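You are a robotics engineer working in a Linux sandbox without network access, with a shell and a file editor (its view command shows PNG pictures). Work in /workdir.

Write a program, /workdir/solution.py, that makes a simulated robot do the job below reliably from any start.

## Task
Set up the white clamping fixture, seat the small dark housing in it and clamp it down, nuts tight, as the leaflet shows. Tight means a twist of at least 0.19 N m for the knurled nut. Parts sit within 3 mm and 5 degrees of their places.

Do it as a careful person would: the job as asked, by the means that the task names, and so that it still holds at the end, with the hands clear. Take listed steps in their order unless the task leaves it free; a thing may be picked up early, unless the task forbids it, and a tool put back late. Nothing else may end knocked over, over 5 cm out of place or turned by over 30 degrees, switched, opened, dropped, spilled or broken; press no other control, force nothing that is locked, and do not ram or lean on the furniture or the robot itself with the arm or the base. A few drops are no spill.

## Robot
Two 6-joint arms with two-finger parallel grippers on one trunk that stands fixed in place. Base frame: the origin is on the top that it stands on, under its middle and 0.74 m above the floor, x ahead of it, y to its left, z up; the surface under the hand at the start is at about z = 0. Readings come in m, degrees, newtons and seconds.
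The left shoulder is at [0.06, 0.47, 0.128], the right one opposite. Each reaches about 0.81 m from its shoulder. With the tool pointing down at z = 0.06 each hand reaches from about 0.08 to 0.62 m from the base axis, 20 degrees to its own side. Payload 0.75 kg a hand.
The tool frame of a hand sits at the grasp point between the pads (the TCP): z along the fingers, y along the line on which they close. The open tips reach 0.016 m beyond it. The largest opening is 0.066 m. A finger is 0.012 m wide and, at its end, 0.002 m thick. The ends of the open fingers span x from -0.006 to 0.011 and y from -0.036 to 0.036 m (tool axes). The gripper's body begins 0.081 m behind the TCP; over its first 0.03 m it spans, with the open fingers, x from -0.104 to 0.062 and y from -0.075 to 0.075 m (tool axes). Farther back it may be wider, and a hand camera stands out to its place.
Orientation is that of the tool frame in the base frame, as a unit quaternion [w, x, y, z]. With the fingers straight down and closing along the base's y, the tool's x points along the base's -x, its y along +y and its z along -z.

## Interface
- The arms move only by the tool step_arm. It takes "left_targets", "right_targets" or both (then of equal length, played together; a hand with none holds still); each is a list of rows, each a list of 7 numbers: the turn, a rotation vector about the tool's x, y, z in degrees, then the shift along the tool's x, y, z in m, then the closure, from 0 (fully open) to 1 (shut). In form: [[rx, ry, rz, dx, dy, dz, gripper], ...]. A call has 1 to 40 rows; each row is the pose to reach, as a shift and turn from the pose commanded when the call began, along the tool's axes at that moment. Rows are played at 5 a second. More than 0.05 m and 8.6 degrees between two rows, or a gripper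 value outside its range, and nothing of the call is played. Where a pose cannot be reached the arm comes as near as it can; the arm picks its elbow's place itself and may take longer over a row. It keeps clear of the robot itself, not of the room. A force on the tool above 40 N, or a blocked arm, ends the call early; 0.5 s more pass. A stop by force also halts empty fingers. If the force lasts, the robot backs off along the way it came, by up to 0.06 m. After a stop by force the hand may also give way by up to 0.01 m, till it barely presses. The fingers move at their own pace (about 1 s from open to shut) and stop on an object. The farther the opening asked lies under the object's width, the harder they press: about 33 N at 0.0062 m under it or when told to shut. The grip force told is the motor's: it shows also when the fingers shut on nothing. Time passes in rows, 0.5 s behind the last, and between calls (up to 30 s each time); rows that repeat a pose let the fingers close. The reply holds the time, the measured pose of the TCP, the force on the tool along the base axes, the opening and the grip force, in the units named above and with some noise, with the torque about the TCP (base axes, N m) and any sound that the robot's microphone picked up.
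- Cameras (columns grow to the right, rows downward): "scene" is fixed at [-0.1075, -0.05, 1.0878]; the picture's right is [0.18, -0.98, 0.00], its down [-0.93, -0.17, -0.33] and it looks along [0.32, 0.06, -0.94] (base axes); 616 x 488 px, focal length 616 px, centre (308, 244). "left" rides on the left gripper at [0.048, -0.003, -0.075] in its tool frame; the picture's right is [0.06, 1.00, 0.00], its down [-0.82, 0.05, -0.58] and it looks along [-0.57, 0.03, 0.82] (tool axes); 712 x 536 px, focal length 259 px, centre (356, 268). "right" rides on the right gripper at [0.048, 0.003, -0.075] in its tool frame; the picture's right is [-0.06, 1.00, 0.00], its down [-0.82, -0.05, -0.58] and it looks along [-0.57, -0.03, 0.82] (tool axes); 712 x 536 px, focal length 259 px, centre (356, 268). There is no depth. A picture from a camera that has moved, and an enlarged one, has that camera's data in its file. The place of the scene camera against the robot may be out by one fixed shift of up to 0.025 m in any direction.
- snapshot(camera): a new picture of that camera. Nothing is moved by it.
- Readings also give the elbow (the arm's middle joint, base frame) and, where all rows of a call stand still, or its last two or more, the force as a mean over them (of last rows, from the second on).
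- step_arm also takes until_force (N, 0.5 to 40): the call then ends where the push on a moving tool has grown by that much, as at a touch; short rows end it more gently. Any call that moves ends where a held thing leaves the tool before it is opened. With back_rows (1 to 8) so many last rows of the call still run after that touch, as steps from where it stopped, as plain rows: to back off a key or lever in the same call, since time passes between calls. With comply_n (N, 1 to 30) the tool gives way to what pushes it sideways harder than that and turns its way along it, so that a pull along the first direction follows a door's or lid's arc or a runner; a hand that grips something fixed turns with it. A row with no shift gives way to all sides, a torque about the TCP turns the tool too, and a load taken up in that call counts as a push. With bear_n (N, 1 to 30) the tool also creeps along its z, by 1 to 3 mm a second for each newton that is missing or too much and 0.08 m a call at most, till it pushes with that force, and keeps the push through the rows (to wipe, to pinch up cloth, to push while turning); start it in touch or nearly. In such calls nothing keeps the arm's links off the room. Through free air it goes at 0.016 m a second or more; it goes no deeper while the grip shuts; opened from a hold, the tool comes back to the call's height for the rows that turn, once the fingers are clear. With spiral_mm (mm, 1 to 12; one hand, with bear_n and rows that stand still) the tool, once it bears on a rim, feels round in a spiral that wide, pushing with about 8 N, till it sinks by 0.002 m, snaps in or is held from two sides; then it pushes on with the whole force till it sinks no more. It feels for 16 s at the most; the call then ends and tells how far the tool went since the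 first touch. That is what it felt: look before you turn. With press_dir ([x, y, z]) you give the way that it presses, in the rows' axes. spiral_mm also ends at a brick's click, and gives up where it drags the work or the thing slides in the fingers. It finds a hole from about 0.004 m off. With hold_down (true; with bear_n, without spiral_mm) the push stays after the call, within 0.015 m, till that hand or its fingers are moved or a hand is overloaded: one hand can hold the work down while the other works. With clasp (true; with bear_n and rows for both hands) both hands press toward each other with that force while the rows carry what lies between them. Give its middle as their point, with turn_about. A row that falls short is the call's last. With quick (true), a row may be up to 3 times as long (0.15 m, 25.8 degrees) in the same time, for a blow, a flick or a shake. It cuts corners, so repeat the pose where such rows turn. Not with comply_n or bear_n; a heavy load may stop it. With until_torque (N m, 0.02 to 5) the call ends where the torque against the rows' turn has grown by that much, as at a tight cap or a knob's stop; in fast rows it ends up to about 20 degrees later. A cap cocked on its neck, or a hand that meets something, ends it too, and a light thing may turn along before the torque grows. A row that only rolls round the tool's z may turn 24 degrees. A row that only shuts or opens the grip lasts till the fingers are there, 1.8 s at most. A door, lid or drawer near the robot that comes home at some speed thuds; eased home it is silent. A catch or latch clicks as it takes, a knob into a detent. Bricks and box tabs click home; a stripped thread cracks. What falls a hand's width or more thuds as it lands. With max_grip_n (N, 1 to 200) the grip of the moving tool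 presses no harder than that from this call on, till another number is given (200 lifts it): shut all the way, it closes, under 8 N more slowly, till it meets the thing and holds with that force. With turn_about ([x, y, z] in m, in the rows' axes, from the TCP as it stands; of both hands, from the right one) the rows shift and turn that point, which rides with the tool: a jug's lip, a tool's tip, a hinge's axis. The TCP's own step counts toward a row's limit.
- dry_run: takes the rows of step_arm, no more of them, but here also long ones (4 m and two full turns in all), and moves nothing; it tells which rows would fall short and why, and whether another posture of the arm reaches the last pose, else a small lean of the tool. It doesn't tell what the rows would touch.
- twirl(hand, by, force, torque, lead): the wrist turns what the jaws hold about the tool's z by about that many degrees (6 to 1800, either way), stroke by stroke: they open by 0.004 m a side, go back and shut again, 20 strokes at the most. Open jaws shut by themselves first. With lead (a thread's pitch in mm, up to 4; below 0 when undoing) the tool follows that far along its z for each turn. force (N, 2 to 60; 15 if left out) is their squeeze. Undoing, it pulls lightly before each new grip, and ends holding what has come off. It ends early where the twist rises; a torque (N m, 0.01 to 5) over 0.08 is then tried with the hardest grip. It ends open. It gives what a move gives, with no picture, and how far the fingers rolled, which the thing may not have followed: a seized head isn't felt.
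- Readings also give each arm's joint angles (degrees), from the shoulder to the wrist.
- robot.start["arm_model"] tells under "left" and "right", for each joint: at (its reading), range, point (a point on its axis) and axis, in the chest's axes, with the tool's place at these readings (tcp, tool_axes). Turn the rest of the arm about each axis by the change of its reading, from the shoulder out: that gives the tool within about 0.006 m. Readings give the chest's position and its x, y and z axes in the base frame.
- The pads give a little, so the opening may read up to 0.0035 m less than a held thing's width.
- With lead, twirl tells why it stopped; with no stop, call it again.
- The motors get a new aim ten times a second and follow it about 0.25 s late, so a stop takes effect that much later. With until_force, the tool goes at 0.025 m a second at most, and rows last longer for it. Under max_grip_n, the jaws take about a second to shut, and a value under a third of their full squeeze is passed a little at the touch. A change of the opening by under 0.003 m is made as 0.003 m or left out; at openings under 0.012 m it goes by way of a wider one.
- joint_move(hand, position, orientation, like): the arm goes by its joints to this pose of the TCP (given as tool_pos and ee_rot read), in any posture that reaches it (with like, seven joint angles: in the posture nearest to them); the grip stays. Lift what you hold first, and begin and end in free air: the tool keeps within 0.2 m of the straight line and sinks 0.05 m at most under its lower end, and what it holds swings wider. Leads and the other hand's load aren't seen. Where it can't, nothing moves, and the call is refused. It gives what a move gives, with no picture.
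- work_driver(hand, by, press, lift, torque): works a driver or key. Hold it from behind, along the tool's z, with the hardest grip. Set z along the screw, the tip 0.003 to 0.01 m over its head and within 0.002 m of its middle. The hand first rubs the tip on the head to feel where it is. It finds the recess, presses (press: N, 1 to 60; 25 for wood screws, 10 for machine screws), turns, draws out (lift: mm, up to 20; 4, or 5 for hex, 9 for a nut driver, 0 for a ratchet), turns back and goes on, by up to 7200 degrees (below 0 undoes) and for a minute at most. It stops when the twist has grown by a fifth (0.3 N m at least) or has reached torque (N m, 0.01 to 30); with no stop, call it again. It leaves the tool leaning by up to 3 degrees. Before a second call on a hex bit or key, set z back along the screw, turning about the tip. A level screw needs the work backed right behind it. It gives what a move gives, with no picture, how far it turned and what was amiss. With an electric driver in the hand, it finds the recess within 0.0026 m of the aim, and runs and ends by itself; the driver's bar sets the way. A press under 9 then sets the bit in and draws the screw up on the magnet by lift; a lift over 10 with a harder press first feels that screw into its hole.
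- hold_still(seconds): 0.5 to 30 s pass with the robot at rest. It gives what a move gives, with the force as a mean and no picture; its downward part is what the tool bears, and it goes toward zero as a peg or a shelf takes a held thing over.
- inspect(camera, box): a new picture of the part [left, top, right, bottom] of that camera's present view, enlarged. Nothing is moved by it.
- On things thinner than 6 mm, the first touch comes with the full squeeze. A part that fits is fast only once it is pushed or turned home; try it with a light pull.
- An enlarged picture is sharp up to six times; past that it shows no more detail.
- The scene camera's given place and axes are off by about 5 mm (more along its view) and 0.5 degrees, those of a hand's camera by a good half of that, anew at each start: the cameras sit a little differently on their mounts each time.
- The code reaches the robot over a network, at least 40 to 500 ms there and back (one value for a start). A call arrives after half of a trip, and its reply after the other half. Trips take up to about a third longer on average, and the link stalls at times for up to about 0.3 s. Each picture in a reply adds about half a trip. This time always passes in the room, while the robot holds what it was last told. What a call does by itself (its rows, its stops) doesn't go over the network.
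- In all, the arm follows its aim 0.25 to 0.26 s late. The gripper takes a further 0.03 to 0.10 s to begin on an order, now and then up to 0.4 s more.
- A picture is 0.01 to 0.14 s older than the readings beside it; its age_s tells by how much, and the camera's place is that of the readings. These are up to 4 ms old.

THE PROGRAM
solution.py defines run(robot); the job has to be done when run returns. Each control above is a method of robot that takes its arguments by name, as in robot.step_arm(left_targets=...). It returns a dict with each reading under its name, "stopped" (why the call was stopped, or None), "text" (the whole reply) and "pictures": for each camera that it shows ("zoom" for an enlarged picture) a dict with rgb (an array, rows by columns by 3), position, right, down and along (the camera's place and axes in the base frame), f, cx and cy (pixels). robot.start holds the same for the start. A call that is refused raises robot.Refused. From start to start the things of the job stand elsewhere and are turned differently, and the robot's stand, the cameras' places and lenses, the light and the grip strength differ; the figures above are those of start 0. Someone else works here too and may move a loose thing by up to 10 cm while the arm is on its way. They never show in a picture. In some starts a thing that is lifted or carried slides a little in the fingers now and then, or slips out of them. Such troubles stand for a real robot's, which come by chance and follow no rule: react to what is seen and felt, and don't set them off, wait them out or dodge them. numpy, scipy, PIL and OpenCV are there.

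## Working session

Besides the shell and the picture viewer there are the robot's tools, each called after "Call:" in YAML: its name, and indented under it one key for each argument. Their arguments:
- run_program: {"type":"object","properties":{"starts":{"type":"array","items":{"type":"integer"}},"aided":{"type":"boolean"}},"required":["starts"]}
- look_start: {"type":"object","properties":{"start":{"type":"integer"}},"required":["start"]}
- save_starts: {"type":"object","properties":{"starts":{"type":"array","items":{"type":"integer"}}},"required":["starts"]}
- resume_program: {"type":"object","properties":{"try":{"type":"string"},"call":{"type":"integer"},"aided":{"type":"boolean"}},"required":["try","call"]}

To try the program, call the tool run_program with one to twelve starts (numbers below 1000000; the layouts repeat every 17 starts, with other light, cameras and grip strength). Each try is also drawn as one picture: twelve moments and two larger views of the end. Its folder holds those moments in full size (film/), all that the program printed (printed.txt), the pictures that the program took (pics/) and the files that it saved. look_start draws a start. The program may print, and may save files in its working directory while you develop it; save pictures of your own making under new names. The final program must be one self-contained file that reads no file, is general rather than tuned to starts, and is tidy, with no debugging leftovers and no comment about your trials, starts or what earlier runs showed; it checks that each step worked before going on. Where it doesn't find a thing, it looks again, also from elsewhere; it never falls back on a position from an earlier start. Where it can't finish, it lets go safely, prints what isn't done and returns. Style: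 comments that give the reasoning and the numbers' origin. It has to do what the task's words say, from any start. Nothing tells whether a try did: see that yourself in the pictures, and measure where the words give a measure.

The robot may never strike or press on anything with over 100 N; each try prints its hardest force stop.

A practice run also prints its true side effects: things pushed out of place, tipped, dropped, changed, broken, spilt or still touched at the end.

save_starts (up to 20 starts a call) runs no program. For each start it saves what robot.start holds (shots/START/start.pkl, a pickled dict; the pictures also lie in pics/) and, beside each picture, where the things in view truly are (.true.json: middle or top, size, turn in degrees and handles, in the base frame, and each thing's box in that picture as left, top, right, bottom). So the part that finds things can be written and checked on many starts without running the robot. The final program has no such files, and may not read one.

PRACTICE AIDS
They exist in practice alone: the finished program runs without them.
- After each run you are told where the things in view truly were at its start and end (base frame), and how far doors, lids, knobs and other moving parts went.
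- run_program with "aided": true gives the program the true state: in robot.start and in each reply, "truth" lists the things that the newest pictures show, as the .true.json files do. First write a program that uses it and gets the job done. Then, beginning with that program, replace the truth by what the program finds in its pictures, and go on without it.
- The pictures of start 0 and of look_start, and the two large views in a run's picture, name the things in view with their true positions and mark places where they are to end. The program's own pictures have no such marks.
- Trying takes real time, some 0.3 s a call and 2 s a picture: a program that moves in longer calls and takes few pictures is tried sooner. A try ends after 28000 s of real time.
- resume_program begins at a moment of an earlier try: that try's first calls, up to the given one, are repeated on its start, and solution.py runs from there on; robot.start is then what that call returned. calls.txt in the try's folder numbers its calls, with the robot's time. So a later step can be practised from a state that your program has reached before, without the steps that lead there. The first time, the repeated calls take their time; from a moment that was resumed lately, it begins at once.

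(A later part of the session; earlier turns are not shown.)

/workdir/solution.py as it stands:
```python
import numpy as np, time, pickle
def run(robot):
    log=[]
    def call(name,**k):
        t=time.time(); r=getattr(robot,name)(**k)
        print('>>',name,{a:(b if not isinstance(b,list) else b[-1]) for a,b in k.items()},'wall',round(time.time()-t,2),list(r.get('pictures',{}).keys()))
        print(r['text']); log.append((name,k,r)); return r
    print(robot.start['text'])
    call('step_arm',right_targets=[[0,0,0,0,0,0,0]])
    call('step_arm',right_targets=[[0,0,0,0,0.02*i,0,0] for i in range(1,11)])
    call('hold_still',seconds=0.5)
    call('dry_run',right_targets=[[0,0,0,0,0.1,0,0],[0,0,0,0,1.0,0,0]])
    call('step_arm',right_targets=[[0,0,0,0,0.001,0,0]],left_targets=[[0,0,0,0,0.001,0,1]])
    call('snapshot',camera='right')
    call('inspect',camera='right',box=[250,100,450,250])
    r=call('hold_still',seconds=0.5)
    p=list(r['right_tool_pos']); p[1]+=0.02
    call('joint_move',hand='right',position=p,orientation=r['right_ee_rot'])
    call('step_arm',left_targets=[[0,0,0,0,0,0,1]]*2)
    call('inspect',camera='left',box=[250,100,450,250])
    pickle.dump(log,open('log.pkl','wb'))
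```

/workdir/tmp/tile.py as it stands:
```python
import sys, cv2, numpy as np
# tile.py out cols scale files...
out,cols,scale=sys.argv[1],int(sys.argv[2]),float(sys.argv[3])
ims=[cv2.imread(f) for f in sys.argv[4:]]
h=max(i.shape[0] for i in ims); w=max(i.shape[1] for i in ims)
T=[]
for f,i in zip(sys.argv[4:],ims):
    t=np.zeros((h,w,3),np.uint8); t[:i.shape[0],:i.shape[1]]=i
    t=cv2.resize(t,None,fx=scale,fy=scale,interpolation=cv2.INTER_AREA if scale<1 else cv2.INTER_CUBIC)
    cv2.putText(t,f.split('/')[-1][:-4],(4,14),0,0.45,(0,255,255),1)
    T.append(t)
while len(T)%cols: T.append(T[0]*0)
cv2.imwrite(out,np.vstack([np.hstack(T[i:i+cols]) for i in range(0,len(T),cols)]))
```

```bash
cd /workdir; df -h . /tmp; cat runs/004_start7/pics/008_zoom.json; echo; cat runs/004_start7/pics/007_right.json; echo; P=runs/004_start7/pics; python3 tmp/tile.py tmp/a.png 3 0.85 $P/007_right.png $P/008_zoom.png $P/013_zoom.png; python3 - <<'E'
import pickle
L=pickle.load(open('runs/004_start7/log.pkl','rb'))
for n,k,r in L[:6]:
    print(n,list(r.keys()), len(r.get('truth',[])))
E
```

```text
Filesystem      Size  Used Avail Use% Mounted on
/dev/vda        252G  1.5G   80G   2% /
/dev/vda        252G  1.5G   80G   2% /
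{"position": [0.2523, -0.2657, 0.3978], "right": [0.0617, 0.9981, -0.0138], "down": [0.8275, -0.0433, 0.5597], "along": [0.558, -0.0459, -0.8286], "f": 922.5, "cx": 377.4, "cy": 599.1, "age_s": 0.047}
{"position": [0.2523, -0.2657, 0.3977], "right": [0.0617, 0.998, -0.0139], "down": [0.8276, -0.0433, 0.5596], "along": [0.5578, -0.046, -0.8287], "f": 259.1, "cx": 356.0, "cy": 268.0, "age_s": 0.03}
step_arm ['stopped', 'text', 'time', 'left_tool_pos', 'left_ee_rot', 'left_contact_force', 'left_mean force', 'left_moment', 'left_finger_gap', 'left_grasp_force', 'left_joint angles', 'left_elbow', 'right_tool_pos', 'right_ee_rot', 'right_contact_force', 'right_mean force', 'right_moment', 'right_finger_gap', 'right_grasp_force', 'right_joint angles', 'right_elbow', "right joints allow a turn about the tool's z of", 'chest position', 'chest axes', 'truth', 'pictures'] 16
step_arm ['stopped', 'text', 'time', 'left_tool_pos', 'left_ee_rot', 'left_contact_force', 'left_moment', 'left_finger_gap', 'left_grasp_force', 'left_joint angles', 'left_elbow', 'right_tool_pos', 'right_ee_rot', 'right_contact_force', 'right_moment', 'right_finger_gap', 'right_grasp_force', 'right_joint angles', 'right_elbow', "right joints allow a turn about the tool's z of", 'chest position', 'chest axes', 'truth', 'pictures'] 16
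hold_still ['stopped', 'text', 'time', 'left_tool_pos', 'left_ee_rot', 'left_contact_force', 'left_mean force', 'left_moment', 'left_finger_gap', 'left_grasp_force', 'left_joint angles', 'left_elbow', 'right_tool_pos', 'right_ee_rot', 'right_contact_force', 'right_mean force', 'right_moment', 'right_finger_gap', 'right_grasp_force', 'right_joint angles', 'right_elbow', 'chest position', 'chest axes', 'truth', 'pictures'] 16
dry_run ['stopped', 'text', 'right hand would fall short', 'truth', 'pictures'] 16
step_arm ['stopped', 'text', 'time', 'left_tool_pos', 'left_ee_rot', 'left_contact_force', 'left_moment', 'left_finger_gap', 'left_grasp_force', 'left_joint angles', 'left_elbow', 'right_tool_pos', 'right_ee_rot', 'right_contact_force', 'right_moment', 'right_finger_gap', 'right_grasp_force', 'right_joint angles', 'right_elbow', "left joints allow a turn about the tool's z of", "right joints allow a turn about the tool's z of", 'chest position', 'chest axes', 'truth', 'pictures'] 16
snapshot ['stopped', 'text', 'taken', 'truth', 'pictures'] 16
```

View /workdir/tmp/a.png

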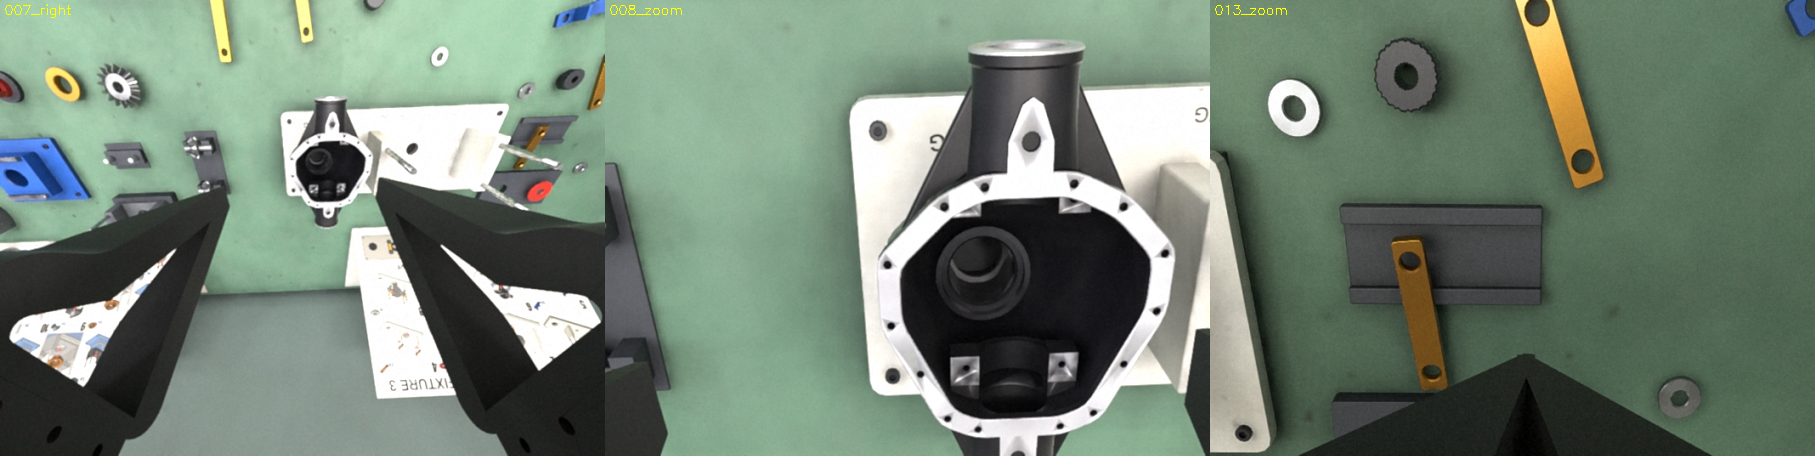

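```bash
cd /workdir; mkdir -p dev; cat > dev/base0.py <<'E'
import numpy as np, time, pickle, cv2
from scipy.spatial.transform import Rotation as Rot
def qmat(q): return Rot.from_quat([q[1],q[2],q[3],q[0]]).as_matrix()
def down(yaw,pitch=0,roll=0):
    return Rot.from_euler('z',yaw,degrees=True).as_matrix()@Rot.from_euler('yx',[pitch,roll],degrees=True).as_matrix()@np.diag([-1.,1,-1])
class Dev:
    def __init__(s,robot):
        s.r=robot; s.st=robot.start; s.log=[('start',{},s.strip(robot.start))]; s.g={'left':0,'right':0}
    def strip(s,r):
        r=dict(r); P={}
        for c,p in r.get('pictures',{}).items():
            p=dict(p); p['png']=cv2.imencode('.png',p.pop('rgb')[:,:,::-1])[1]; P[c]=p
        r['pictures']=P; return r
    def call(s,name,**k):
        r=getattr(s.r,name)(**k); s.log.append((name,k,s.strip(r)))
        if 'left_tool_pos' in r: s.st=r
        if r.get('stopped'): print(len(s.log)-1,name,'STOP',r['stopped'])
        return r
    def save(s): pickle.dump(s.log,open('log.pkl','wb'))
    def pose(s,h): return np.array(s.st[h+'_tool_pos']),qmat(s.st[h+'_ee_rot'])
    def rows(s,h,p,R,step=0.04,g=None,n=None):
        p0,R0=s.pose(h); d=R0.T@(np.array(p)-p0); w=Rot.from_matrix(R0.T@R).as_rotvec(degrees=True)
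        if g is not None: s.g[h]=g
        n=n or int(max(1,np.ceil(np.linalg.norm(d)/step),np.ceil(np.linalg.norm(w)/8)))
        return [[*map(float,w*(i/n)),*map(float,d*(i/n)),s.g[h]] for i in range(1,n+1)]
    def go(s,h,p,R,step=0.04,g=None,**k):
        return s.call('step_arm',**{h+'_targets':s.rows(h,p,R,step,g)},**k)
    def rel(s,h,d,n=1,**k):
        p,R=s.pose(h); return s.call('step_arm',**{h+'_targets':s.rows(h,p+np.array(d),R,n=n)},**k)
    def zoom(s,cam,u,v,z):
        W,H=(616,488) if cam=='scene' else (712,536)
        w,h=W/z,H/z; u=np.clip(u,w/2,W-w/2); v=np.clip(v,h/2,H-h/2)
        return s.call('inspect',camera=cam,box=[int(u-w/2),int(v-h/2),int(u+w/2),int(v+h/2)])['pictures']['zoom']
def proj(c,p):
    d=np.array(p)-c['position']; z=d@c['along']
    return c['cx']+c['f']*(d@c['right'])/z, c['cy']+c['f']*(d@c['down'])/z
E
cat dev/base0.py > solution.py; cat >> solution.py <<'E'
def run(robot):
    D=Dev(robot); T={t['name']:t for t in robot.start['truth']}
    pad=np.array(T['nose pad']['centre']); F=pad+[-0.09,-0.255,-0.024]
    try:
        for h,sg in (('left',1),('right',-1)):
            D.go(h,[0.3,0.5*sg,0.32],down(0))
        sc=D.call('snapshot',camera='scene')['pictures']['scene']
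        for d,z in (([0,-0.05,0.03],2.5),([0,0.09,0.07],4.5),([0,-0.07,0.07],4.5),([0,-0.17,0.07],4.5)):
            D.zoom('scene',*proj(sc,F+d),z)
        rng=np.random.default_rng(1)
        for h,sg in (('left',1),('right',-1)):
            for i in range(16):
                yaw=[0,0,0,-30,30,-60,60,-90,90][i%9]
                p=F+[rng.uniform(-0.16,0.03),rng.uniform(-0.15,0.15),rng.uniform(0.2,0.3)]
                if h=='left' and abs(yaw)>45: yaw=-abs(yaw)
                if h=='right' and abs(yaw)>45: yaw=abs(yaw)
                D.go(h,p,down(yaw,rng.uniform(-15,10),rng.uniform(-10,10)))
                D.call('hold_still',seconds=0.5)
                D.call('snapshot',camera=h)
            D.go(h,F+[-0.03,0.0,0.2],down(0)); D.go(h,F+[-0.03,0.0,0.2],down(0))
            D.call('snapshot',camera=h)
            for ax in range(3):
                for st in [1,1,1,1,-1,-1,-1,-1,-1,-1,-1,-1,1,1,1,1]:
                    d=np.zeros(3); d[ax]=0.0015*st
                    D.rel(h,d)
                    if h=='left' and ax<2: D.call('snapshot',camera=h)
            D.go(h,[0.3,0.5*sg,0.32],down(0))
    finally:
        D.save()
E
```

```text
(no output)
```

Call:
run_program:
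  starts: [7,13,11]
  aided: true

```text
start 7: the program ran to its end; ended at 244 s after 239 calls; force stops 0; side effects: none; picture: runs/005_start7/film.png
truly, at the start (base frame, m): locating cup middle [0.482, 0.022, 0.015], turned -147.0 degrees; nose pad middle [0.45, 0.195, 0.024], turned -90.0 degrees; small axle housing middle [0.359, -0.222, 0.068], turned 0.0 degrees; brass packing piece middle [0.372, 0.144, 0.01], turned -85.0 degrees; vee saddle middle [0.195, 0.128, 0.012], turned -164.0 degrees; clamp bar middle [0.197, -0.354, 0.006], turned 88.0 degrees; brass packing piece middle [0.277, 0.207, 0.003], turned -69.0 degrees; vee saddle middle [0.229, 0.329, 0.012], turned -142.0 degrees; clamp bar middle [0.179, -0.249, 0.006], turned -81.0 degrees; thick washer middle [0.416, 0.271, 0.003], turned -176.0 degrees; thick washer middle [0.285, 0.095, 0.003], turned -128.0 degrees; thick washer middle [0.239, -0.055, 0.003], turned -90.0 degrees; thick washer middle [0.135, 0.215, 0.003], turned -30.0 degrees; knurled nut middle [0.48, -0.072, 0.01], turned -136.0 degrees; knurled nut middle [0.498, -0.218, 0.01], turned 105.0 degrees; knurled nut middle [0.177, -0.16, 0.01], turned 43.0 degrees
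truly, at the end (base frame, m): locating cup middle [0.482, 0.022, 0.015], turned -147.0 degrees; nose pad middle [0.45, 0.195, 0.024], turned -90.0 degrees; small axle housing middle [0.359, -0.222, 0.068], turned 0.0 degrees; brass packing piece middle [0.372, 0.144, 0.01], turned -85.0 degrees; vee saddle middle [0.195, 0.128, 0.012], turned -164.0 degrees; clamp bar middle [0.197, -0.354, 0.006], turned 88.0 degrees; brass packing piece middle [0.277, 0.207, 0.003], turned -69.0 degrees; vee saddle middle [0.229, 0.329, 0.012], turned -142.0 degrees; clamp bar middle [0.179, -0.249, 0.006], turned -81.0 degrees; thick washer middle [0.416, 0.271, 0.003], turned -176.0 degrees; thick washer middle [0.285, 0.095, 0.003], turned -128.0 degrees; thick washer middle [0.239, -0.055, 0.003], turned -90.0 degrees; thick washer middle [0.135, 0.215, 0.003], turned -30.0 degrees; knurled nut middle [0.48, -0.072, 0.01], turned -136.0 degrees; knurled nut middle [0.498, -0.218, 0.01], turned 105.0 degrees; knurled nut middle [0.177, -0.16, 0.01], turned 43.0 degrees

start 13: the program ran to its end; ended at 194 s after 239 calls; force stops 0; side effects: none; picture: runs/005_start13/film.png
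truly, at the start (base frame, m): locating cup middle [0.153, 0.169, 0.015], turned -116.0 degrees; nose pad middle [0.45, 0.295, 0.024], turned -90.0 degrees; small axle housing middle [0.367, -0.203, 0.06], turned 11.0 degrees; brass packing piece middle [0.353, 0.22, 0.011], turned -76.0 degrees; vee saddle middle [0.207, 0.432, 0.012], turned -80.0 degrees; clamp bar middle [0.193, -0.164, 0.006], turned 122.0 degrees; brass packing piece middle [0.294, 0.32, 0.003], turned -108.0 degrees; vee saddle middle [0.332, 0.405, 0.012], turned 58.0 degrees; clamp bar middle [0.221, 0.027, 0.006], turned -147.0 degrees; thick washer middle [0.238, 0.161, 0.003], turned -63.0 degrees; thick washer middle [0.067, 0.215, 0.003], turned -99.0 degrees; thick washer middle [0.07, 0.318, 0.003], turned -143.0 degrees; thick washer middle [0.235, 0.113, 0.003], turned 142.0 degrees; knurled nut middle [0.395, 0.322, 0.01], turned -87.0 degrees; knurled nut middle [0.142, 0.077, 0.01], turned -81.0 degrees; knurled nut middle [0.479, 0.098, 0.01], turned -132.0 degrees
truly, at the end (base frame, m): locating cup middle [0.153, 0.169, 0.015], turned -116.0 degrees; nose pad middle [0.45, 0.295, 0.024], turned -90.0 degrees; small axle housing middle [0.367, -0.203, 0.06], turned 11.0 degrees; brass packing piece middle [0.353, 0.22, 0.011], turned -76.0 degrees; vee saddle middle [0.207, 0.432, 0.012], turned -80.0 degrees; clamp bar middle [0.193, -0.164, 0.006], turned 122.0 degrees; brass packing piece middle [0.294, 0.32, 0.003], turned -108.0 degrees; vee saddle middle [0.332, 0.405, 0.012], turned 58.0 degrees; clamp bar middle [0.221, 0.027, 0.006], turned -147.0 degrees; thick washer middle [0.238, 0.161, 0.003], turned -63.0 degrees; thick washer middle [0.067, 0.215,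 0.003], turned -99.0 degrees; thick washer middle [0.07, 0.318, 0.003], turned -143.0 degrees; thick washer middle [0.235, 0.113, 0.003], turned 142.0 degrees; knurled nut middle [0.395, 0.322, 0.01], turned -87.0 degrees; knurled nut middle [0.142, 0.077, 0.01], turned -81.0 degrees; knurled nut middle [0.479, 0.098, 0.01], turned -132.0 degrees

start 11: the program ran to its end; ended at 224 s after 239 calls; force stops 0; side effects: none; picture: runs/005_start11/film.png
truly, at the start (base frame, m): locating cup middle [0.33, 0.33, 0.015], turned 72.0 degrees; nose pad middle [0.45, 0.195, 0.024], turned -90.0 degrees; small axle housing middle [0.409, -0.304, 0.06], turned 8.0 degrees; brass packing piece middle [0.278, 0.119, 0.003], turned -99.0 degrees; vee saddle middle [0.14, 0.037, 0.012], turned 68.0 degrees; clamp bar middle [0.271, -0.344, 0.006], turned -157.0 degrees; brass packing piece middle [0.312, 0.2, 0.007], turned -61.0 degrees; vee saddle middle [0.021, 0.116, 0.012], turned 120.0 degrees; clamp bar middle [0.177, -0.14, 0.006], turned -95.0 degrees; thick washer middle [0.069, 0.048, 0.003], turned 52.0 degrees; thick washer middle [0.067, 0.266, 0.003], turned -17.0 degrees; thick washer middle [0.144, 0.087, 0.003], turned -72.0 degrees; thick washer middle [0.196, -0.085, 0.003], turned 146.0 degrees; knurled nut middle [0.236, -0.229, 0.01], turned 149.0 degrees; knurled nut middle [0.163, -0.295, 0.01], turned 171.0 degrees; knurled nut middle [0.248, 0.053, 0.01], turned 178.0 degrees
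truly, at the end (base frame, m): locating cup middle [0.33, 0.33, 0.015], turned 72.0 degrees; nose pad middle [0.45, 0.195, 0.024], turned -90.0 degrees; small axle housing middle [0.409, -0.304, 0.06], turned 8.0 degrees; brass packing piece middle [0.278, 0.119, 0.003], turned -99.0 degrees; vee saddle middle [0.14, 0.037, 0.012], turned 68.0 degrees; clamp bar middle [0.271, -0.344, 0.006], turned -157.0 degrees; brass packing piece middle [0.312, 0.2, 0.007], turned -61.0 degrees; vee saddle middle [0.021, 0.116, 0.012], turned 120.0 degrees; clamp bar middle [0.177, -0.14, 0.006], turned -95.0 degrees; thick washer middle [0.069, 0.048, 0.003], turned 52.0 degrees; thick washer middle [0.067, 0.266, 0.003], turned -17.0 degrees; thick washer middle [0.144, 0.087, 0.003], turned -72.0 degrees; thick washer middle [0.196, -0.085, 0.003], turned 146.0 degrees; knurled nut middle [0.236, -0.229, 0.01], turned 149.0 degrees; knurled nut middle [0.163, -0.295, 0.01], turned 171.0 degrees; knurled nut middle [0.248, 0.053, 0.01], turned 178.0 degrees
```

```bash
cd /workdir; ls runs; tail -n 2 runs/00[5-7]*/calls.txt
```

```text
002_start1
003_start7
004_start7
005_start11
005_start13
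005_start7
==> runs/005_start11/calls.txt <==
238 220.8 s step_arm
239 223.9 s step_arm

==> runs/005_start13/calls.txt <==
238 190.7 s step_arm
239 193.9 s step_arm

==> runs/005_start7/calls.txt <==
238 240.8 s step_arm
239 244.0 s step_arm
```

```bash
cd /workdir; cat > dev/util.py <<'E'
import pickle, cv2, numpy as np, glob
def load(d):
    L=pickle.load(open(f'/workdir/runs/{d}/log.pkl','rb')); return L
def img(p):
    if 'rgb' not in p: p['rgb']=cv2.imdecode(p['png'],1)[:,:,::-1].copy()
    return p['rgb']
def pics(L):
    out=[]; st=None
    for i,(n,k,r) in enumerate(L):
        if 'left_tool_pos' in r: st=r
        for c,p in r['pictures'].items():
            p['cam']=k.get('camera',c); p['i']=i; p['st']=st; p['zoom']=c=='zoom'; out.append(p)
    return out
def tile(ims,cols,out,scale=1,labels=None):
    h=max(i.shape[0] for i in ims); w=max(i.shape[1] for i in ims); T=[]
    for j,i in enumerate(ims):
        if i.ndim==2: i=np.dstack([i]*3)
        t=np.zeros((h,w,3),np.uint8); t[:i.shape[0],:i.shape[1]]=i[:,:,::-1]
        if scale!=1: t=cv2.resize(t,None,fx=scale,fy=scale,interpolation=cv2.INTER_AREA if scale<1 else cv2.INTER_CUBIC)
        if labels: cv2.putText(t,str(labels[j]),(4,14),0,0.45,(0,255,255),1)
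        T.append(t)
    while len(T)%cols: T.append(T[0]*0)
    cv2.imwrite(out,np.vstack([np.hstack(T[i:i+cols]) for i in range(0,len(T),cols)]))
E
python3 - <<'E'
import sys; sys.path.insert(0,'dev')
from util import *
P=pics(load('005_start13'))
tile([img(p) for p in P if p['cam']=='scene' and p['zoom']],2,'tmp/a.png',1.4)
Q=[p for p in P if p['cam']=='left'][1:10]
tile([img(p) for p in Q],3,'tmp/b.png',0.85,[p['i'] for p in Q])
E
```

```text
(no output)
```

View /workdir/tmp/a.png

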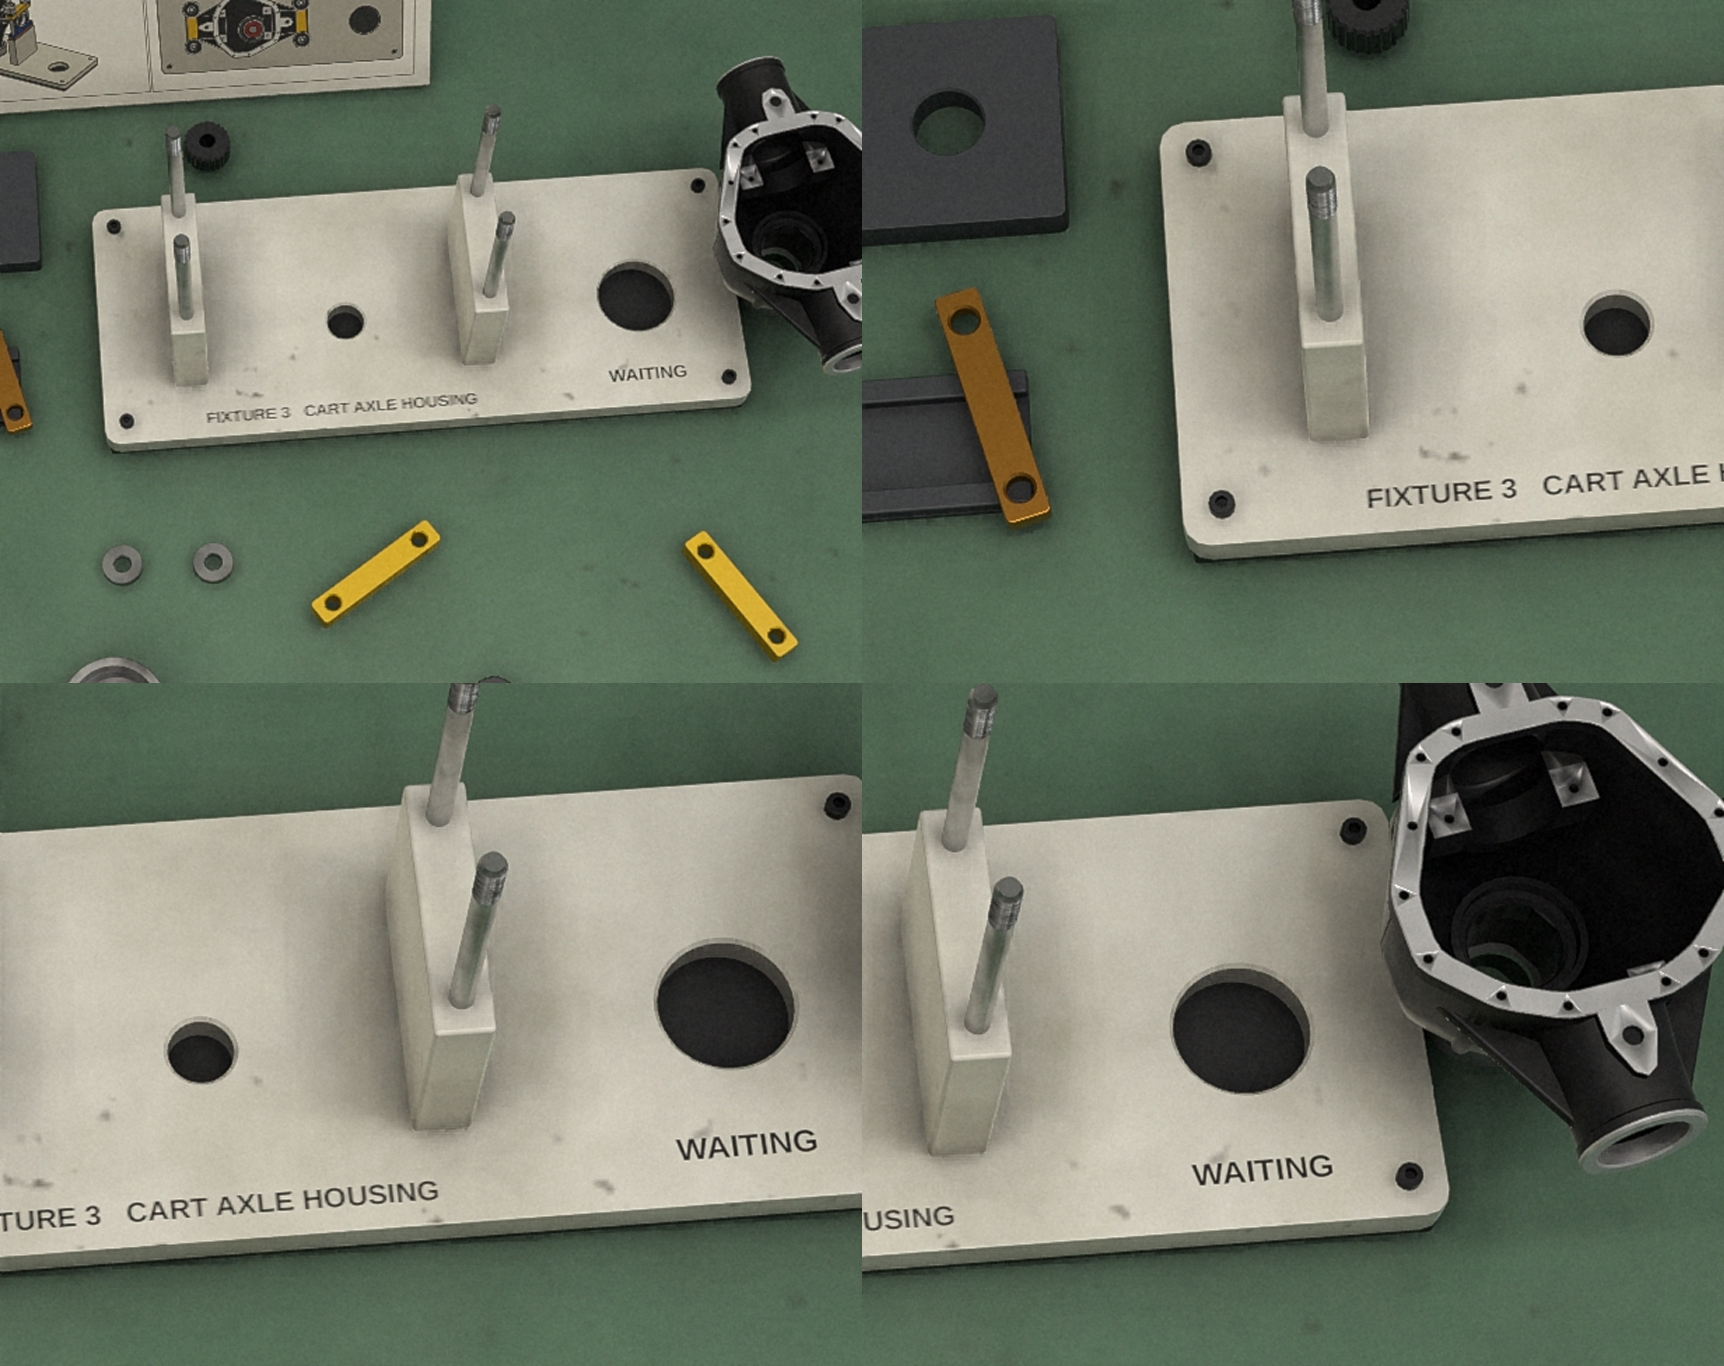

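View /workdir/tmp/b.png

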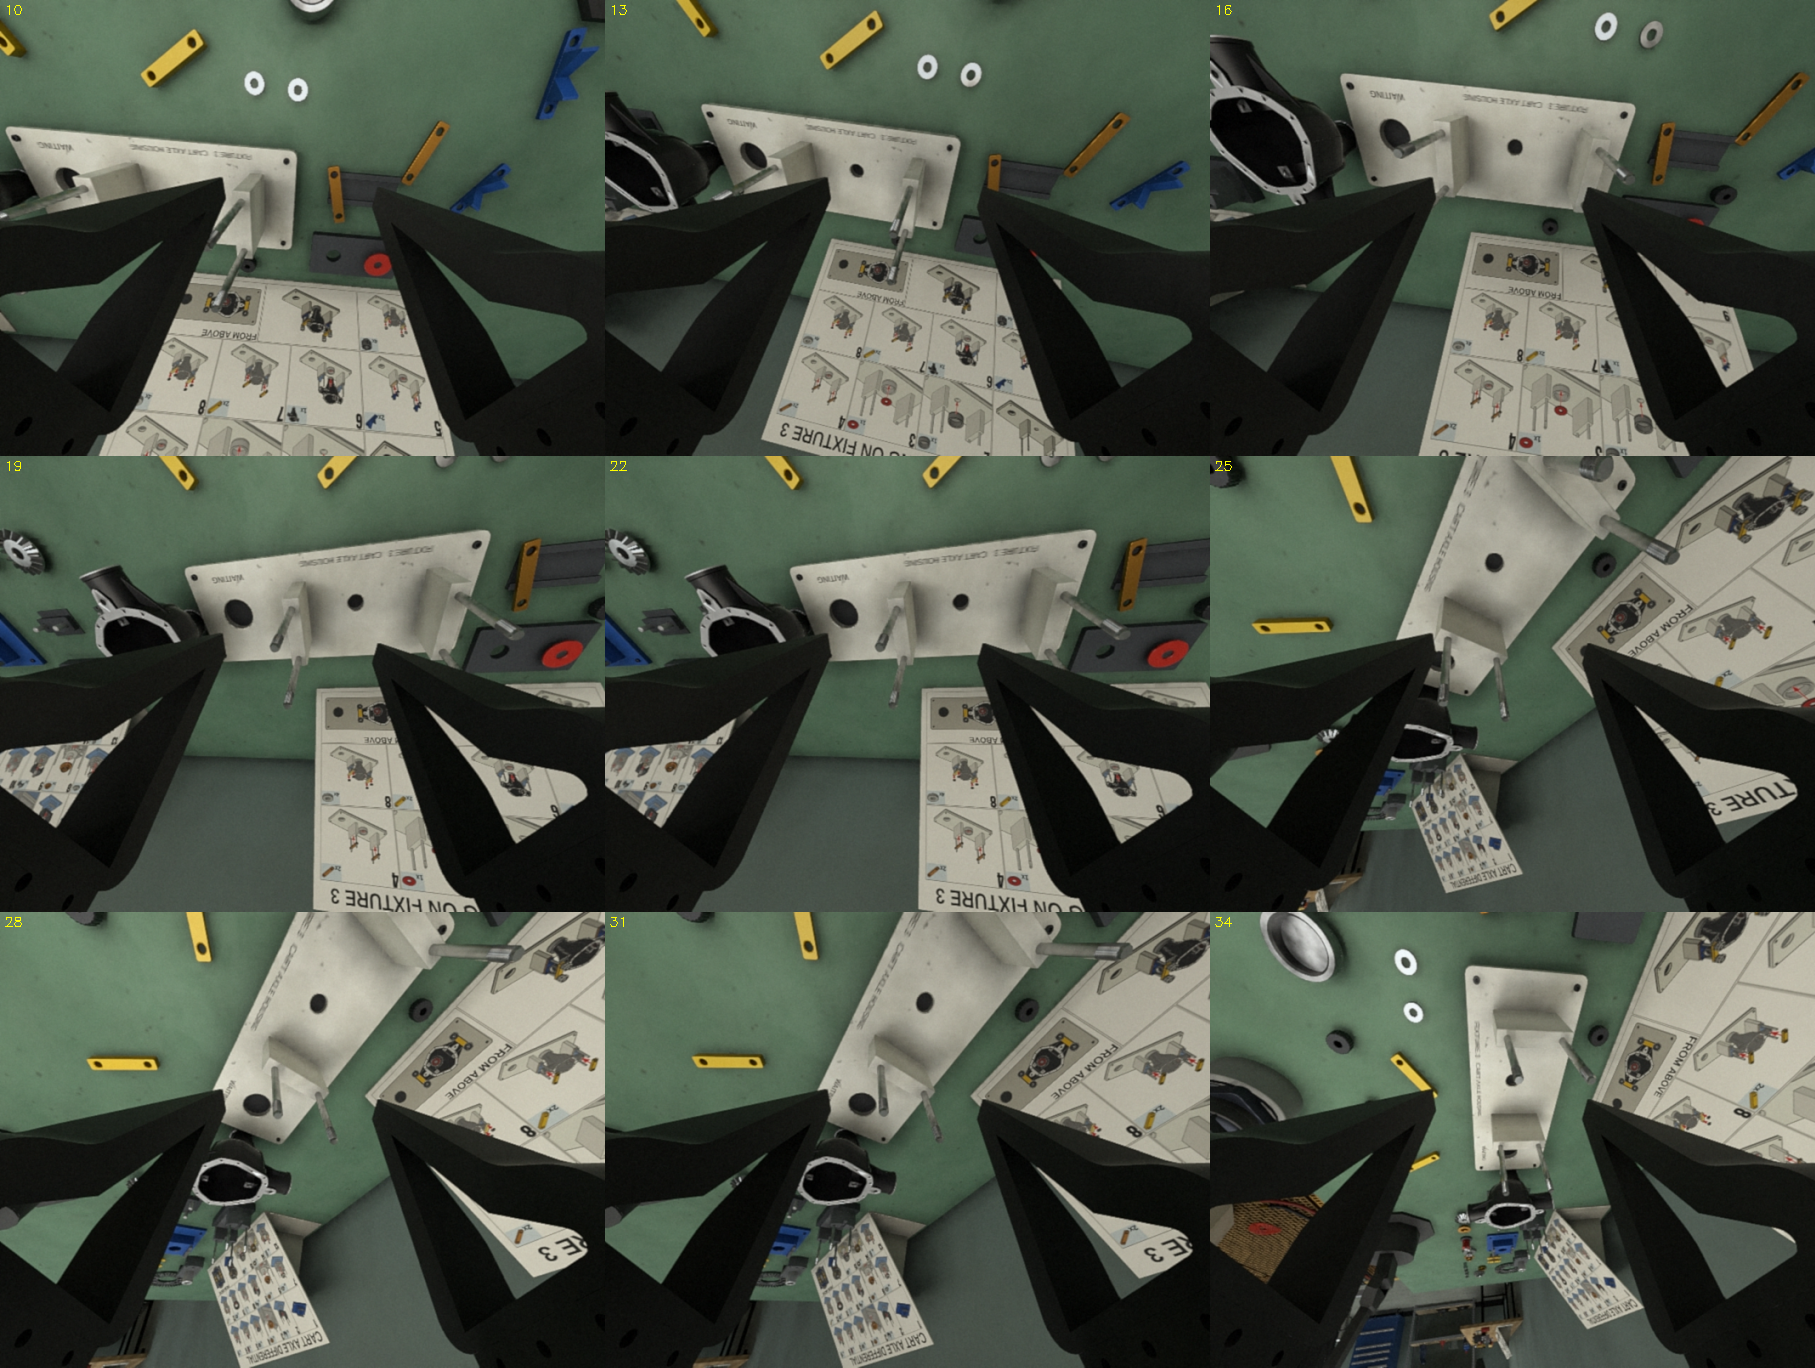

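```bash
cd /workdir; python3 - <<'E'
import sys; sys.path.insert(0,'dev')
from util import *
L=load('005_start13')
for i in (17,20,29):
    n,k,r=L[i]; print(i,n,len(k['left_targets']),np.round(k['left_targets'][-1],3)); print('\n'.join(l for l in r['text'].split('\n') if not l.startswith(('right','chest'))))
keys={}
for d in ('005_start13','005_start7','005_start11'):
    for i,(n,k,r) in enumerate(load(d)):
        for a in r: keys.setdefault(a,(d,i,r[a]))
for a,v in keys.items():
    if not a.startswith(('left_','right_','chest','text','truth','pictures','arm_model')): print(a,v)
E
```

```text
17 step_arm 4 [ 1.8330e+00 -1.1095e+01  2.9702e+01  5.4000e-02 -1.1700e-01  1.5000e-02
  0.0000e+00]
time: 13.2
left_tool_pos: [0.3169, -0.0031, 0.2402]
left_ee_rot: [0.011, 0.106, 0.993, -0.05]
left_contact_force: [-1.0, 1.9, 0.1]
left_moment: [-0.02, 0.01, 0.02]
left_finger_gap: 0.0659
left_grasp_force: 0.0
left_joint angles: [60.6, 45.9, 0.0, 15.2, 2.5, 113.5, 49.5]
left_elbow: [0.1861, 0.246, 0.2941]
left hand out of reach, approached as far as the arm can: row 2 (row 2: the arm is stretched; short by 0.009 m and 2.0 degrees)
left joints allow a turn about the tool's z of: [220.0, -120.0]
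20 step_arm 6 [-1.1315e+01  1.2273e+01 -4.3296e+01 -3.0000e-02 -1.8000e-02 -5.0000e-03
  0.0000e+00]
time: 15.4
left_tool_pos: [0.3174, -0.0032, 0.2407]
left_ee_rot: [0.013, 0.106, 0.993, -0.051]
left_contact_force: [-0.3, 0.2, 1.1]
left_moment: [0.01, 0.02, 0.02]
left_finger_gap: 0.0659
left_grasp_force: 0.1
left_joint angles: [60.6, 46.2, 0.0, 14.6, 2.4, 113.7, 49.5]
left_elbow: [0.1859, 0.2449, 0.2931]
left hand out of reach, approached as far as the arm can: row 1 (row 1: the arm is stretched; short by 0.006 m and 7.0 degrees)
left joints allow a turn about the tool's z of: [220.0, -120.0]
29 step_arm 5 [ 1.7547e+01  2.1700e+00  2.8303e+01 -1.1700e-01 -7.0000e-03  2.0000e-03
  0.0000e+00]
time: 23.2
left_tool_pos: [0.324, 0.0062, 0.2448]
left_ee_rot: [0.067, 0.502, 0.862, 0.03]
left_contact_force: [-1.8, 1.8, -0.9]
left_moment: [-0.05, 0.03, 0.04]
left_finger_gap: 0.0659
left_grasp_force: 0.1
left_joint angles: [63.0, 45.2, 0.0, 15.9, -7.7, 114.2, -1.1]
left_elbow: [0.1758, 0.2429, 0.2969]
left hand out of reach, approached as far as the arm can: row 1 (row 1: the arm is stretched; short by 0.022 m and 6.0 degrees)
left joints allow a turn about the tool's z of: [170.0, -170.0]
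stopped ('005_start13', 0, None)
time ('005_start13', 0, 0.0)
left joints allow a turn about the tool's z of ('005_start13', 1, [160.0, -180.0])
right joints allow a turn about the tool's z of ('005_start13', 2, [180.0, -160.0])
taken ('005_start13', 3, '')
2.49 times; it has an f, cx and cy of its own ('005_start13', 4, '')
4.50 times; it has an f, cx and cy of its own ('005_start13', 5, '')
left hand out of reach, approached as far as the arm can ('005_start13', 17, 'row 2 (row 2: the arm is stretched; short by 0.009 m and 2.0 degrees)')
right hand out of reach, approached as far as the arm can ('005_start13', 143, 'row 2 (row 2: the arm is stretched; short by 0.021 m and 1.0 degrees)')
4.48 times; it has an f, cx and cy of its own ('005_start7', 5, '')
4.52 times; it has an f, cx and cy of its own ('005_start11', 7, '')
```

```bash
cd /workdir; python3 - <<'E'
import sys; sys.path.insert(0,'dev')
from util import *
from base0 import qmat
np.set_printoptions(suppress=True,linewidth=160)
L=load('005_start7')
for h in ('right',):
    prev=None
    for i,(n,k,r) in enumerate(L):
        if n=='step_arm' and h+'_targets' in k:
            row=np.array(k[h+'_targets'][-1]); p=np.array(r[h+'_tool_pos'])
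            if prev is not None and np.linalg.norm(row[3:6])<0.002:
                print(i,np.round(qmat(prev[h+'_ee_rot'])@row[3:6]*1000,1),np.round((p-prev[h+'_tool_pos'])*1000,1),r[h+'_ee_rot'],r[h+'_contact_force'],r[h+'_joint angles'],r['time'])
        if 'left_tool_pos' in r: prev=r
E
```

```text
191 [1.5 0.  0. ] [0.5 1.6 0.3] [0.002, 0.0, 1.0, 0.001] [-3.3, -4.6, -2.2] [56.7, 28.0, 0.0, 55.3, -0.1, 96.6, 56.6] 193.5
192 [ 1.5 -0.   0. ] [ 0.3  0.8 -0.4] [0.002, 0.0, 1.0, 0.001] [-2.5, -4.2, -2.1] [56.7, 28.2, 0.0, 54.9, -0.1, 96.8, 56.6] 194.5
193 [ 1.5 -0.   0. ] [0.2 0.5 0.4] [0.002, 0.0, 1.0, 0.001] [-3.1, -4.7, -1.2] [56.7, 28.4, 0.0, 54.6, -0.1, 96.9, 56.6] 195.5
194 [ 1.5 -0.   0. ] [0.9 1.  0.6] [0.002, 0.0, 1.0, 0.001] [-4.7, -3.7, -2.0] [56.7, 28.7, 0.0, 53.9, -0.1, 97.2, 56.6] 196.5
195 [-1.5  0.  -0. ] [0.1 0.  0.1] [0.002, 0.0, 1.0, 0.001] [-1.3, -2.4, -1.7] [56.7, 28.7, 0.0, 53.9, -0.1, 97.3, 56.6] 197.6
196 [-1.5  0.  -0. ] [ 0.3  0.6 -0.2] [0.003, 0.0, 1.0, 0.003] [1.1, 2.5, 1.2] [56.6, 28.7, 0.0, 53.9, -0.1, 97.0, 56.6] 198.6
197 [-1.5 -0.  -0. ] [ 0.1  0.2 -0.8] [0.003, 0.0, 1.0, 0.002] [1.5, 2.0, 0.9] [56.6, 28.7, 0.0, 54.1, -0.1, 96.9, 56.6] 199.6
198 [-1.5  0.  -0. ] [-0.6 -0.8 -2.7] [0.001, 0.0, 1.0, 0.0] [2.8, 3.7, 1.8] [56.6, 28.7, 0.0, 54.7, -0.1, 96.7, 56.6] 200.6
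199 [-1.5  0.  -0. ] [-0.9  0.1 -1. ] [0.0, 0.001, 1.0, -0.001] [1.8, 2.6, 1.8] [56.7, 28.6, 0.0, 54.8, 0.0, 96.6, 56.8] 201.6
200 [-1.5 -0.   0. ] [-1.6 -0.5 -2.3] [-0.002, 0.002, 1.0, -0.003] [3.3, 5.2, 1.8] [56.8, 28.6, 0.0, 55.4, 0.0, 96.5, 56.9] 202.6
201 [-1.5 -0.   0. ] [-1.4  0.1 -1.9] [-0.003, 0.002, 1.0, -0.004] [3.4, 5.6, 2.0] [57.0, 28.5, 0.0, 56.0, 0.0, 96.1, 57.1] 203.6
202 [-1.5  0.  -0. ] [-1.7 -0.2  0.1] [-0.003, 0.002, 1.0, -0.004] [3.2, 4.6, 2.0] [57.1, 28.2, 0.0, 56.4, 0.0, 96.0, 57.2] 204.6
203 [ 1.5 -0.   0. ] [-0.3  0.   0. ] [-0.003, 0.002, 1.0, -0.004] [2.1, 3.1, 1.0] [57.2, 28.2, 0.0, 56.4, 0.0, 96.0, 57.3] 205.6
204 [ 1.5 -0.   0. ] [-0.1  0.   0.2] [-0.003, 0.001, 1.0, -0.004] [0.3, 0.7, -0.3] [57.2, 28.2, 0.0, 56.4, 0.0, 96.0, 57.3] 206.7
205 [1.5 0.  0. ] [-0.1 -0.3  0.3] [-0.004, 0.001, 1.0, -0.005] [-0.9, -0.8, -2.1] [57.2, 28.2, 0.0, 56.4, 0.0, 96.2, 57.3] 207.6
206 [ 1.5 -0.   0. ] [0.4 0.7 2.9] [-0.002, 0.001, 1.0, -0.003] [-1.8, -3.0, -2.5] [57.2, 28.2, 0.0, 55.8, 0.0, 96.5, 57.3] 208.7
207 [0.  1.5 0. ] [0.1 0.6 2.2] [-0.001, 0.001, 1.0, -0.001] [-2.6, -3.7, -2.8] [57.2, 28.2, 0.0, 55.3, 0.0, 96.6, 57.3] 209.7
208 [-0.   1.5 -0. ] [1.  1.3 2.6] [0.001, 0.002, 1.0, 0.001] [-2.4, -3.7, -0.6] [57.2, 28.5, 0.0, 54.3, 0.0, 97.1, 57.3] 210.6
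209 [-0.   1.5  0. ] [ 0.5  1.  -0.1] [0.001, 0.002, 1.0, 0.001] [-2.6, -4.8, -2.3] [57.2, 28.7, 0.0, 54.0, 0.0, 97.2, 57.3] 211.6
210 [-0.   1.5  0. ] [0.7 0.9 0.1] [0.001, 0.002, 1.0, 0.001] [-1.6, -3.8, -2.4] [57.2, 29.1, 0.0, 53.4, 0.0, 97.5, 57.3] 212.7
211 [ 0.  -1.5 -0. ] [ 0.1  0.3 -0.4] [0.0, 0.001, 1.0, 0.001] [-0.8, -1.1, -0.7] [57.2, 29.1, 0.0, 53.3, 0.1, 97.5, 57.3] 213.7
212 [ 0.  -1.5  0. ] [ 0.1  0.5 -0.2] [0.001, 0.001, 1.0, 0.002] [2.4, 3.1, 2.0] [57.2, 29.1, 0.0, 53.4, 0.1, 97.3, 57.3] 214.7
213 [-0.  -1.5 -0. ] [-0.1 -0.5 -1.9] [0.0, 0.001, 1.0, 0.001] [2.7, 3.5, 1.8] [57.2, 29.1, 0.0, 53.7, 0.1, 97.1, 57.3] 215.7
214 [ 0.  -1.5  0. ] [-0.3 -0.8 -2. ] [-0.001, 0.001, 1.0, -0.001] [2.9, 3.9, 1.5] [57.2, 29.1, 0.0, 54.1, 0.1, 96.9, 57.3] 216.6
215 [ 0.  -1.5  0. ] [-0.7 -0.7 -3.3] [-0.003, 0.0, 1.0, -0.004] [3.3, 5.7, 1.8] [57.1, 29.0, 0.0, 54.9, 0.1, 96.6, 57.2] 217.7
216 [-0.  -1.5  0. ] [ 0.3 -1.3  0.1] [-0.003, 0.001, 1.0, -0.003] [2.8, 5.5, 1.4] [57.1, 28.8, 0.0, 55.3, 0.1, 96.5, 57.1] 218.7
217 [-0.  -1.5  0. ] [-0.6 -1.6  0.3] [-0.003, 0.001, 1.0, -0.003] [3.0, 5.8, 0.8] [57.0, 28.4, 0.0, 56.0, 0.1, 96.2, 57.0] 219.7
218 [-0.  -1.5  0. ] [-0.4 -1.6 -0.3] [-0.003, 0.0, 1.0, -0.004] [3.0, 5.2, 1.6] [57.0, 28.0, 0.0, 56.6, 0.1, 96.0, 57.0] 220.7
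219 [ 0.   1.5 -0. ] [ 0.2 -0.4  0.1] [-0.003, 0.001, 1.0, -0.004] [1.8, 3.7, 1.4] [56.9, 27.9, 0.0, 56.7, 0.1, 96.0, 56.9] 221.7
220 [0.  1.5 0. ] [-0.1 -0.5  0.3] [-0.003, 0.001, 1.0, -0.004] [-1.1, -0.4, -1.2] [56.9, 27.9, 0.0, 56.7, 0.1, 96.1, 56.9] 222.7
221 [0.  1.5 0. ] [0.4 0.7 3.5] [-0.002, 0.001, 1.0, -0.003] [-1.6, -3.2, -2.6] [56.9, 27.9, 0.0, 56.0, 0.1, 96.4, 56.9] 223.7
222 [0.  1.5 0. ] [0.5 0.7 1.8] [-0.001, 0.001, 1.0, 0.0] [-3.1, -3.5, -0.9] [56.9, 27.9, 0.0, 55.6, 0.1, 96.5, 56.9] 224.7
223 [-0.   0.   1.5] [-0.1  0.   2. ] [0.0, 0.001, 1.0, 0.0] [-2.8, -4.5, -2.5] [56.9, 27.9, 0.0, 55.2, 0.1, 96.9, 56.9] 225.7
224 [0.  0.  1.5] [0.1 0.6 2.7] [0.0, 0.001, 1.0, 0.001] [-2.5, -3.7, -2.9] [56.9, 28.0, 0.0, 54.5, 0.1, 97.4, 56.9] 226.7
225 [0.  0.  1.5] [-0.1 -0.4  1.1] [0.0, 0.001, 1.0, 0.0] [-2.9, -3.8, -1.9] [56.9, 28.1, 0.0, 54.3, 0.1, 97.6, 56.9] 227.7
226 [0.  0.  1.5] [0.1 0.  1.8] [0.0, 0.001, 1.0, 0.001] [-3.1, -4.5, -2.6] [56.9, 28.1, 0.0, 53.9, 0.1, 98.0, 56.9] 228.7
227 [-0.  -0.  -1.5] [ 0.2  0.4 -0.5] [0.0, 0.001, 1.0, 0.0] [-3.2, -3.8, -2.0] [56.9, 28.2, 0.0, 53.8, 0.1, 98.0, 57.0] 229.6
228 [ 0.   0.  -1.5] [0.4 0.8 0.2] [0.001, 0.001, 1.0, 0.003] [0.0, 0.3, -0.7] [56.9, 28.2, 0.0, 53.8, 0.1, 97.7, 56.9] 230.6
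229 [ 0.  -0.  -1.5] [ 0.8  1.3 -0.9] [0.003, 0.001, 1.0, 0.004] [0.4, 1.5, 1.2] [56.9, 28.2, 0.0, 53.9, 0.1, 97.3, 56.9] 231.6
230 [ 0.   0.  -1.5] [ 0.  -0.1 -0.6] [0.003, 0.001, 1.0, 0.005] [1.8, 0.8, 1.1] [56.9, 28.2, 0.0, 54.0, 0.1, 97.1, 56.9] 232.6
231 [ 0.   0.  -1.5] [ 0.3  0.3 -2.3] [0.003, 0.001, 1.0, 0.005] [0.5, 2.0, 1.3] [56.9, 28.2, 0.0, 54.4, 0.1, 96.7, 56.9] 233.7
232 [ 0.   0.  -1.5] [-0.5 -0.7 -3.9] [0.001, 0.001, 1.0, 0.003] [1.2, 2.5, 1.6] [56.9, 28.2, 0.0, 55.2, 0.1, 96.2, 56.9] 234.7
233 [ 0.  -0.  -1.5] [ 0.   0.1 -1.6] [0.002, 0.001, 1.0, 0.003] [2.3, 2.8, 2.6] [56.9, 28.2, 0.0, 55.5, 0.1, 96.0, 56.9] 235.7
234 [ 0.   0.  -1.5] [ 0.1  0.4 -0.7] [0.002, 0.001, 1.0, 0.003] [1.7, 1.8, 0.1] [56.9, 28.2, 0.0, 55.7, 0.1, 95.7, 56.9] 236.7
235 [-0.  -0.   1.5] [-0.2 -0.3 -0.2] [0.001, 0.001, 1.0, 0.003] [-0.6, 0.4, -0.3] [56.9, 28.2, 0.0, 55.7, 0.1, 95.8, 56.9] 237.7
236 [-0.   0.   1.5] [-0.4 -0.8 -0.2] [-0.001, 0.001, 1.0, 0.0] [-1.2, -0.8, 0.1] [56.9, 28.2, 0.0, 55.7, 0.1, 96.1, 56.9] 238.7
237 [-0.   0.   1.5] [-0.3 -0.5  0.1] [-0.002, 0.001, 1.0, -0.002] [-2.3, -2.7, -1.8] [56.9, 28.2, 0.0, 55.7, 0.1, 96.3, 56.9] 239.7
238 [ 0.  -0.   1.5] [-0.4 -0.4  0.2] [-0.002, 0.001, 1.0, -0.003] [-0.7, -2.2, -2.1] [56.9, 28.2, 0.0, 55.7, 0.1, 96.5, 56.9] 240.8
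```

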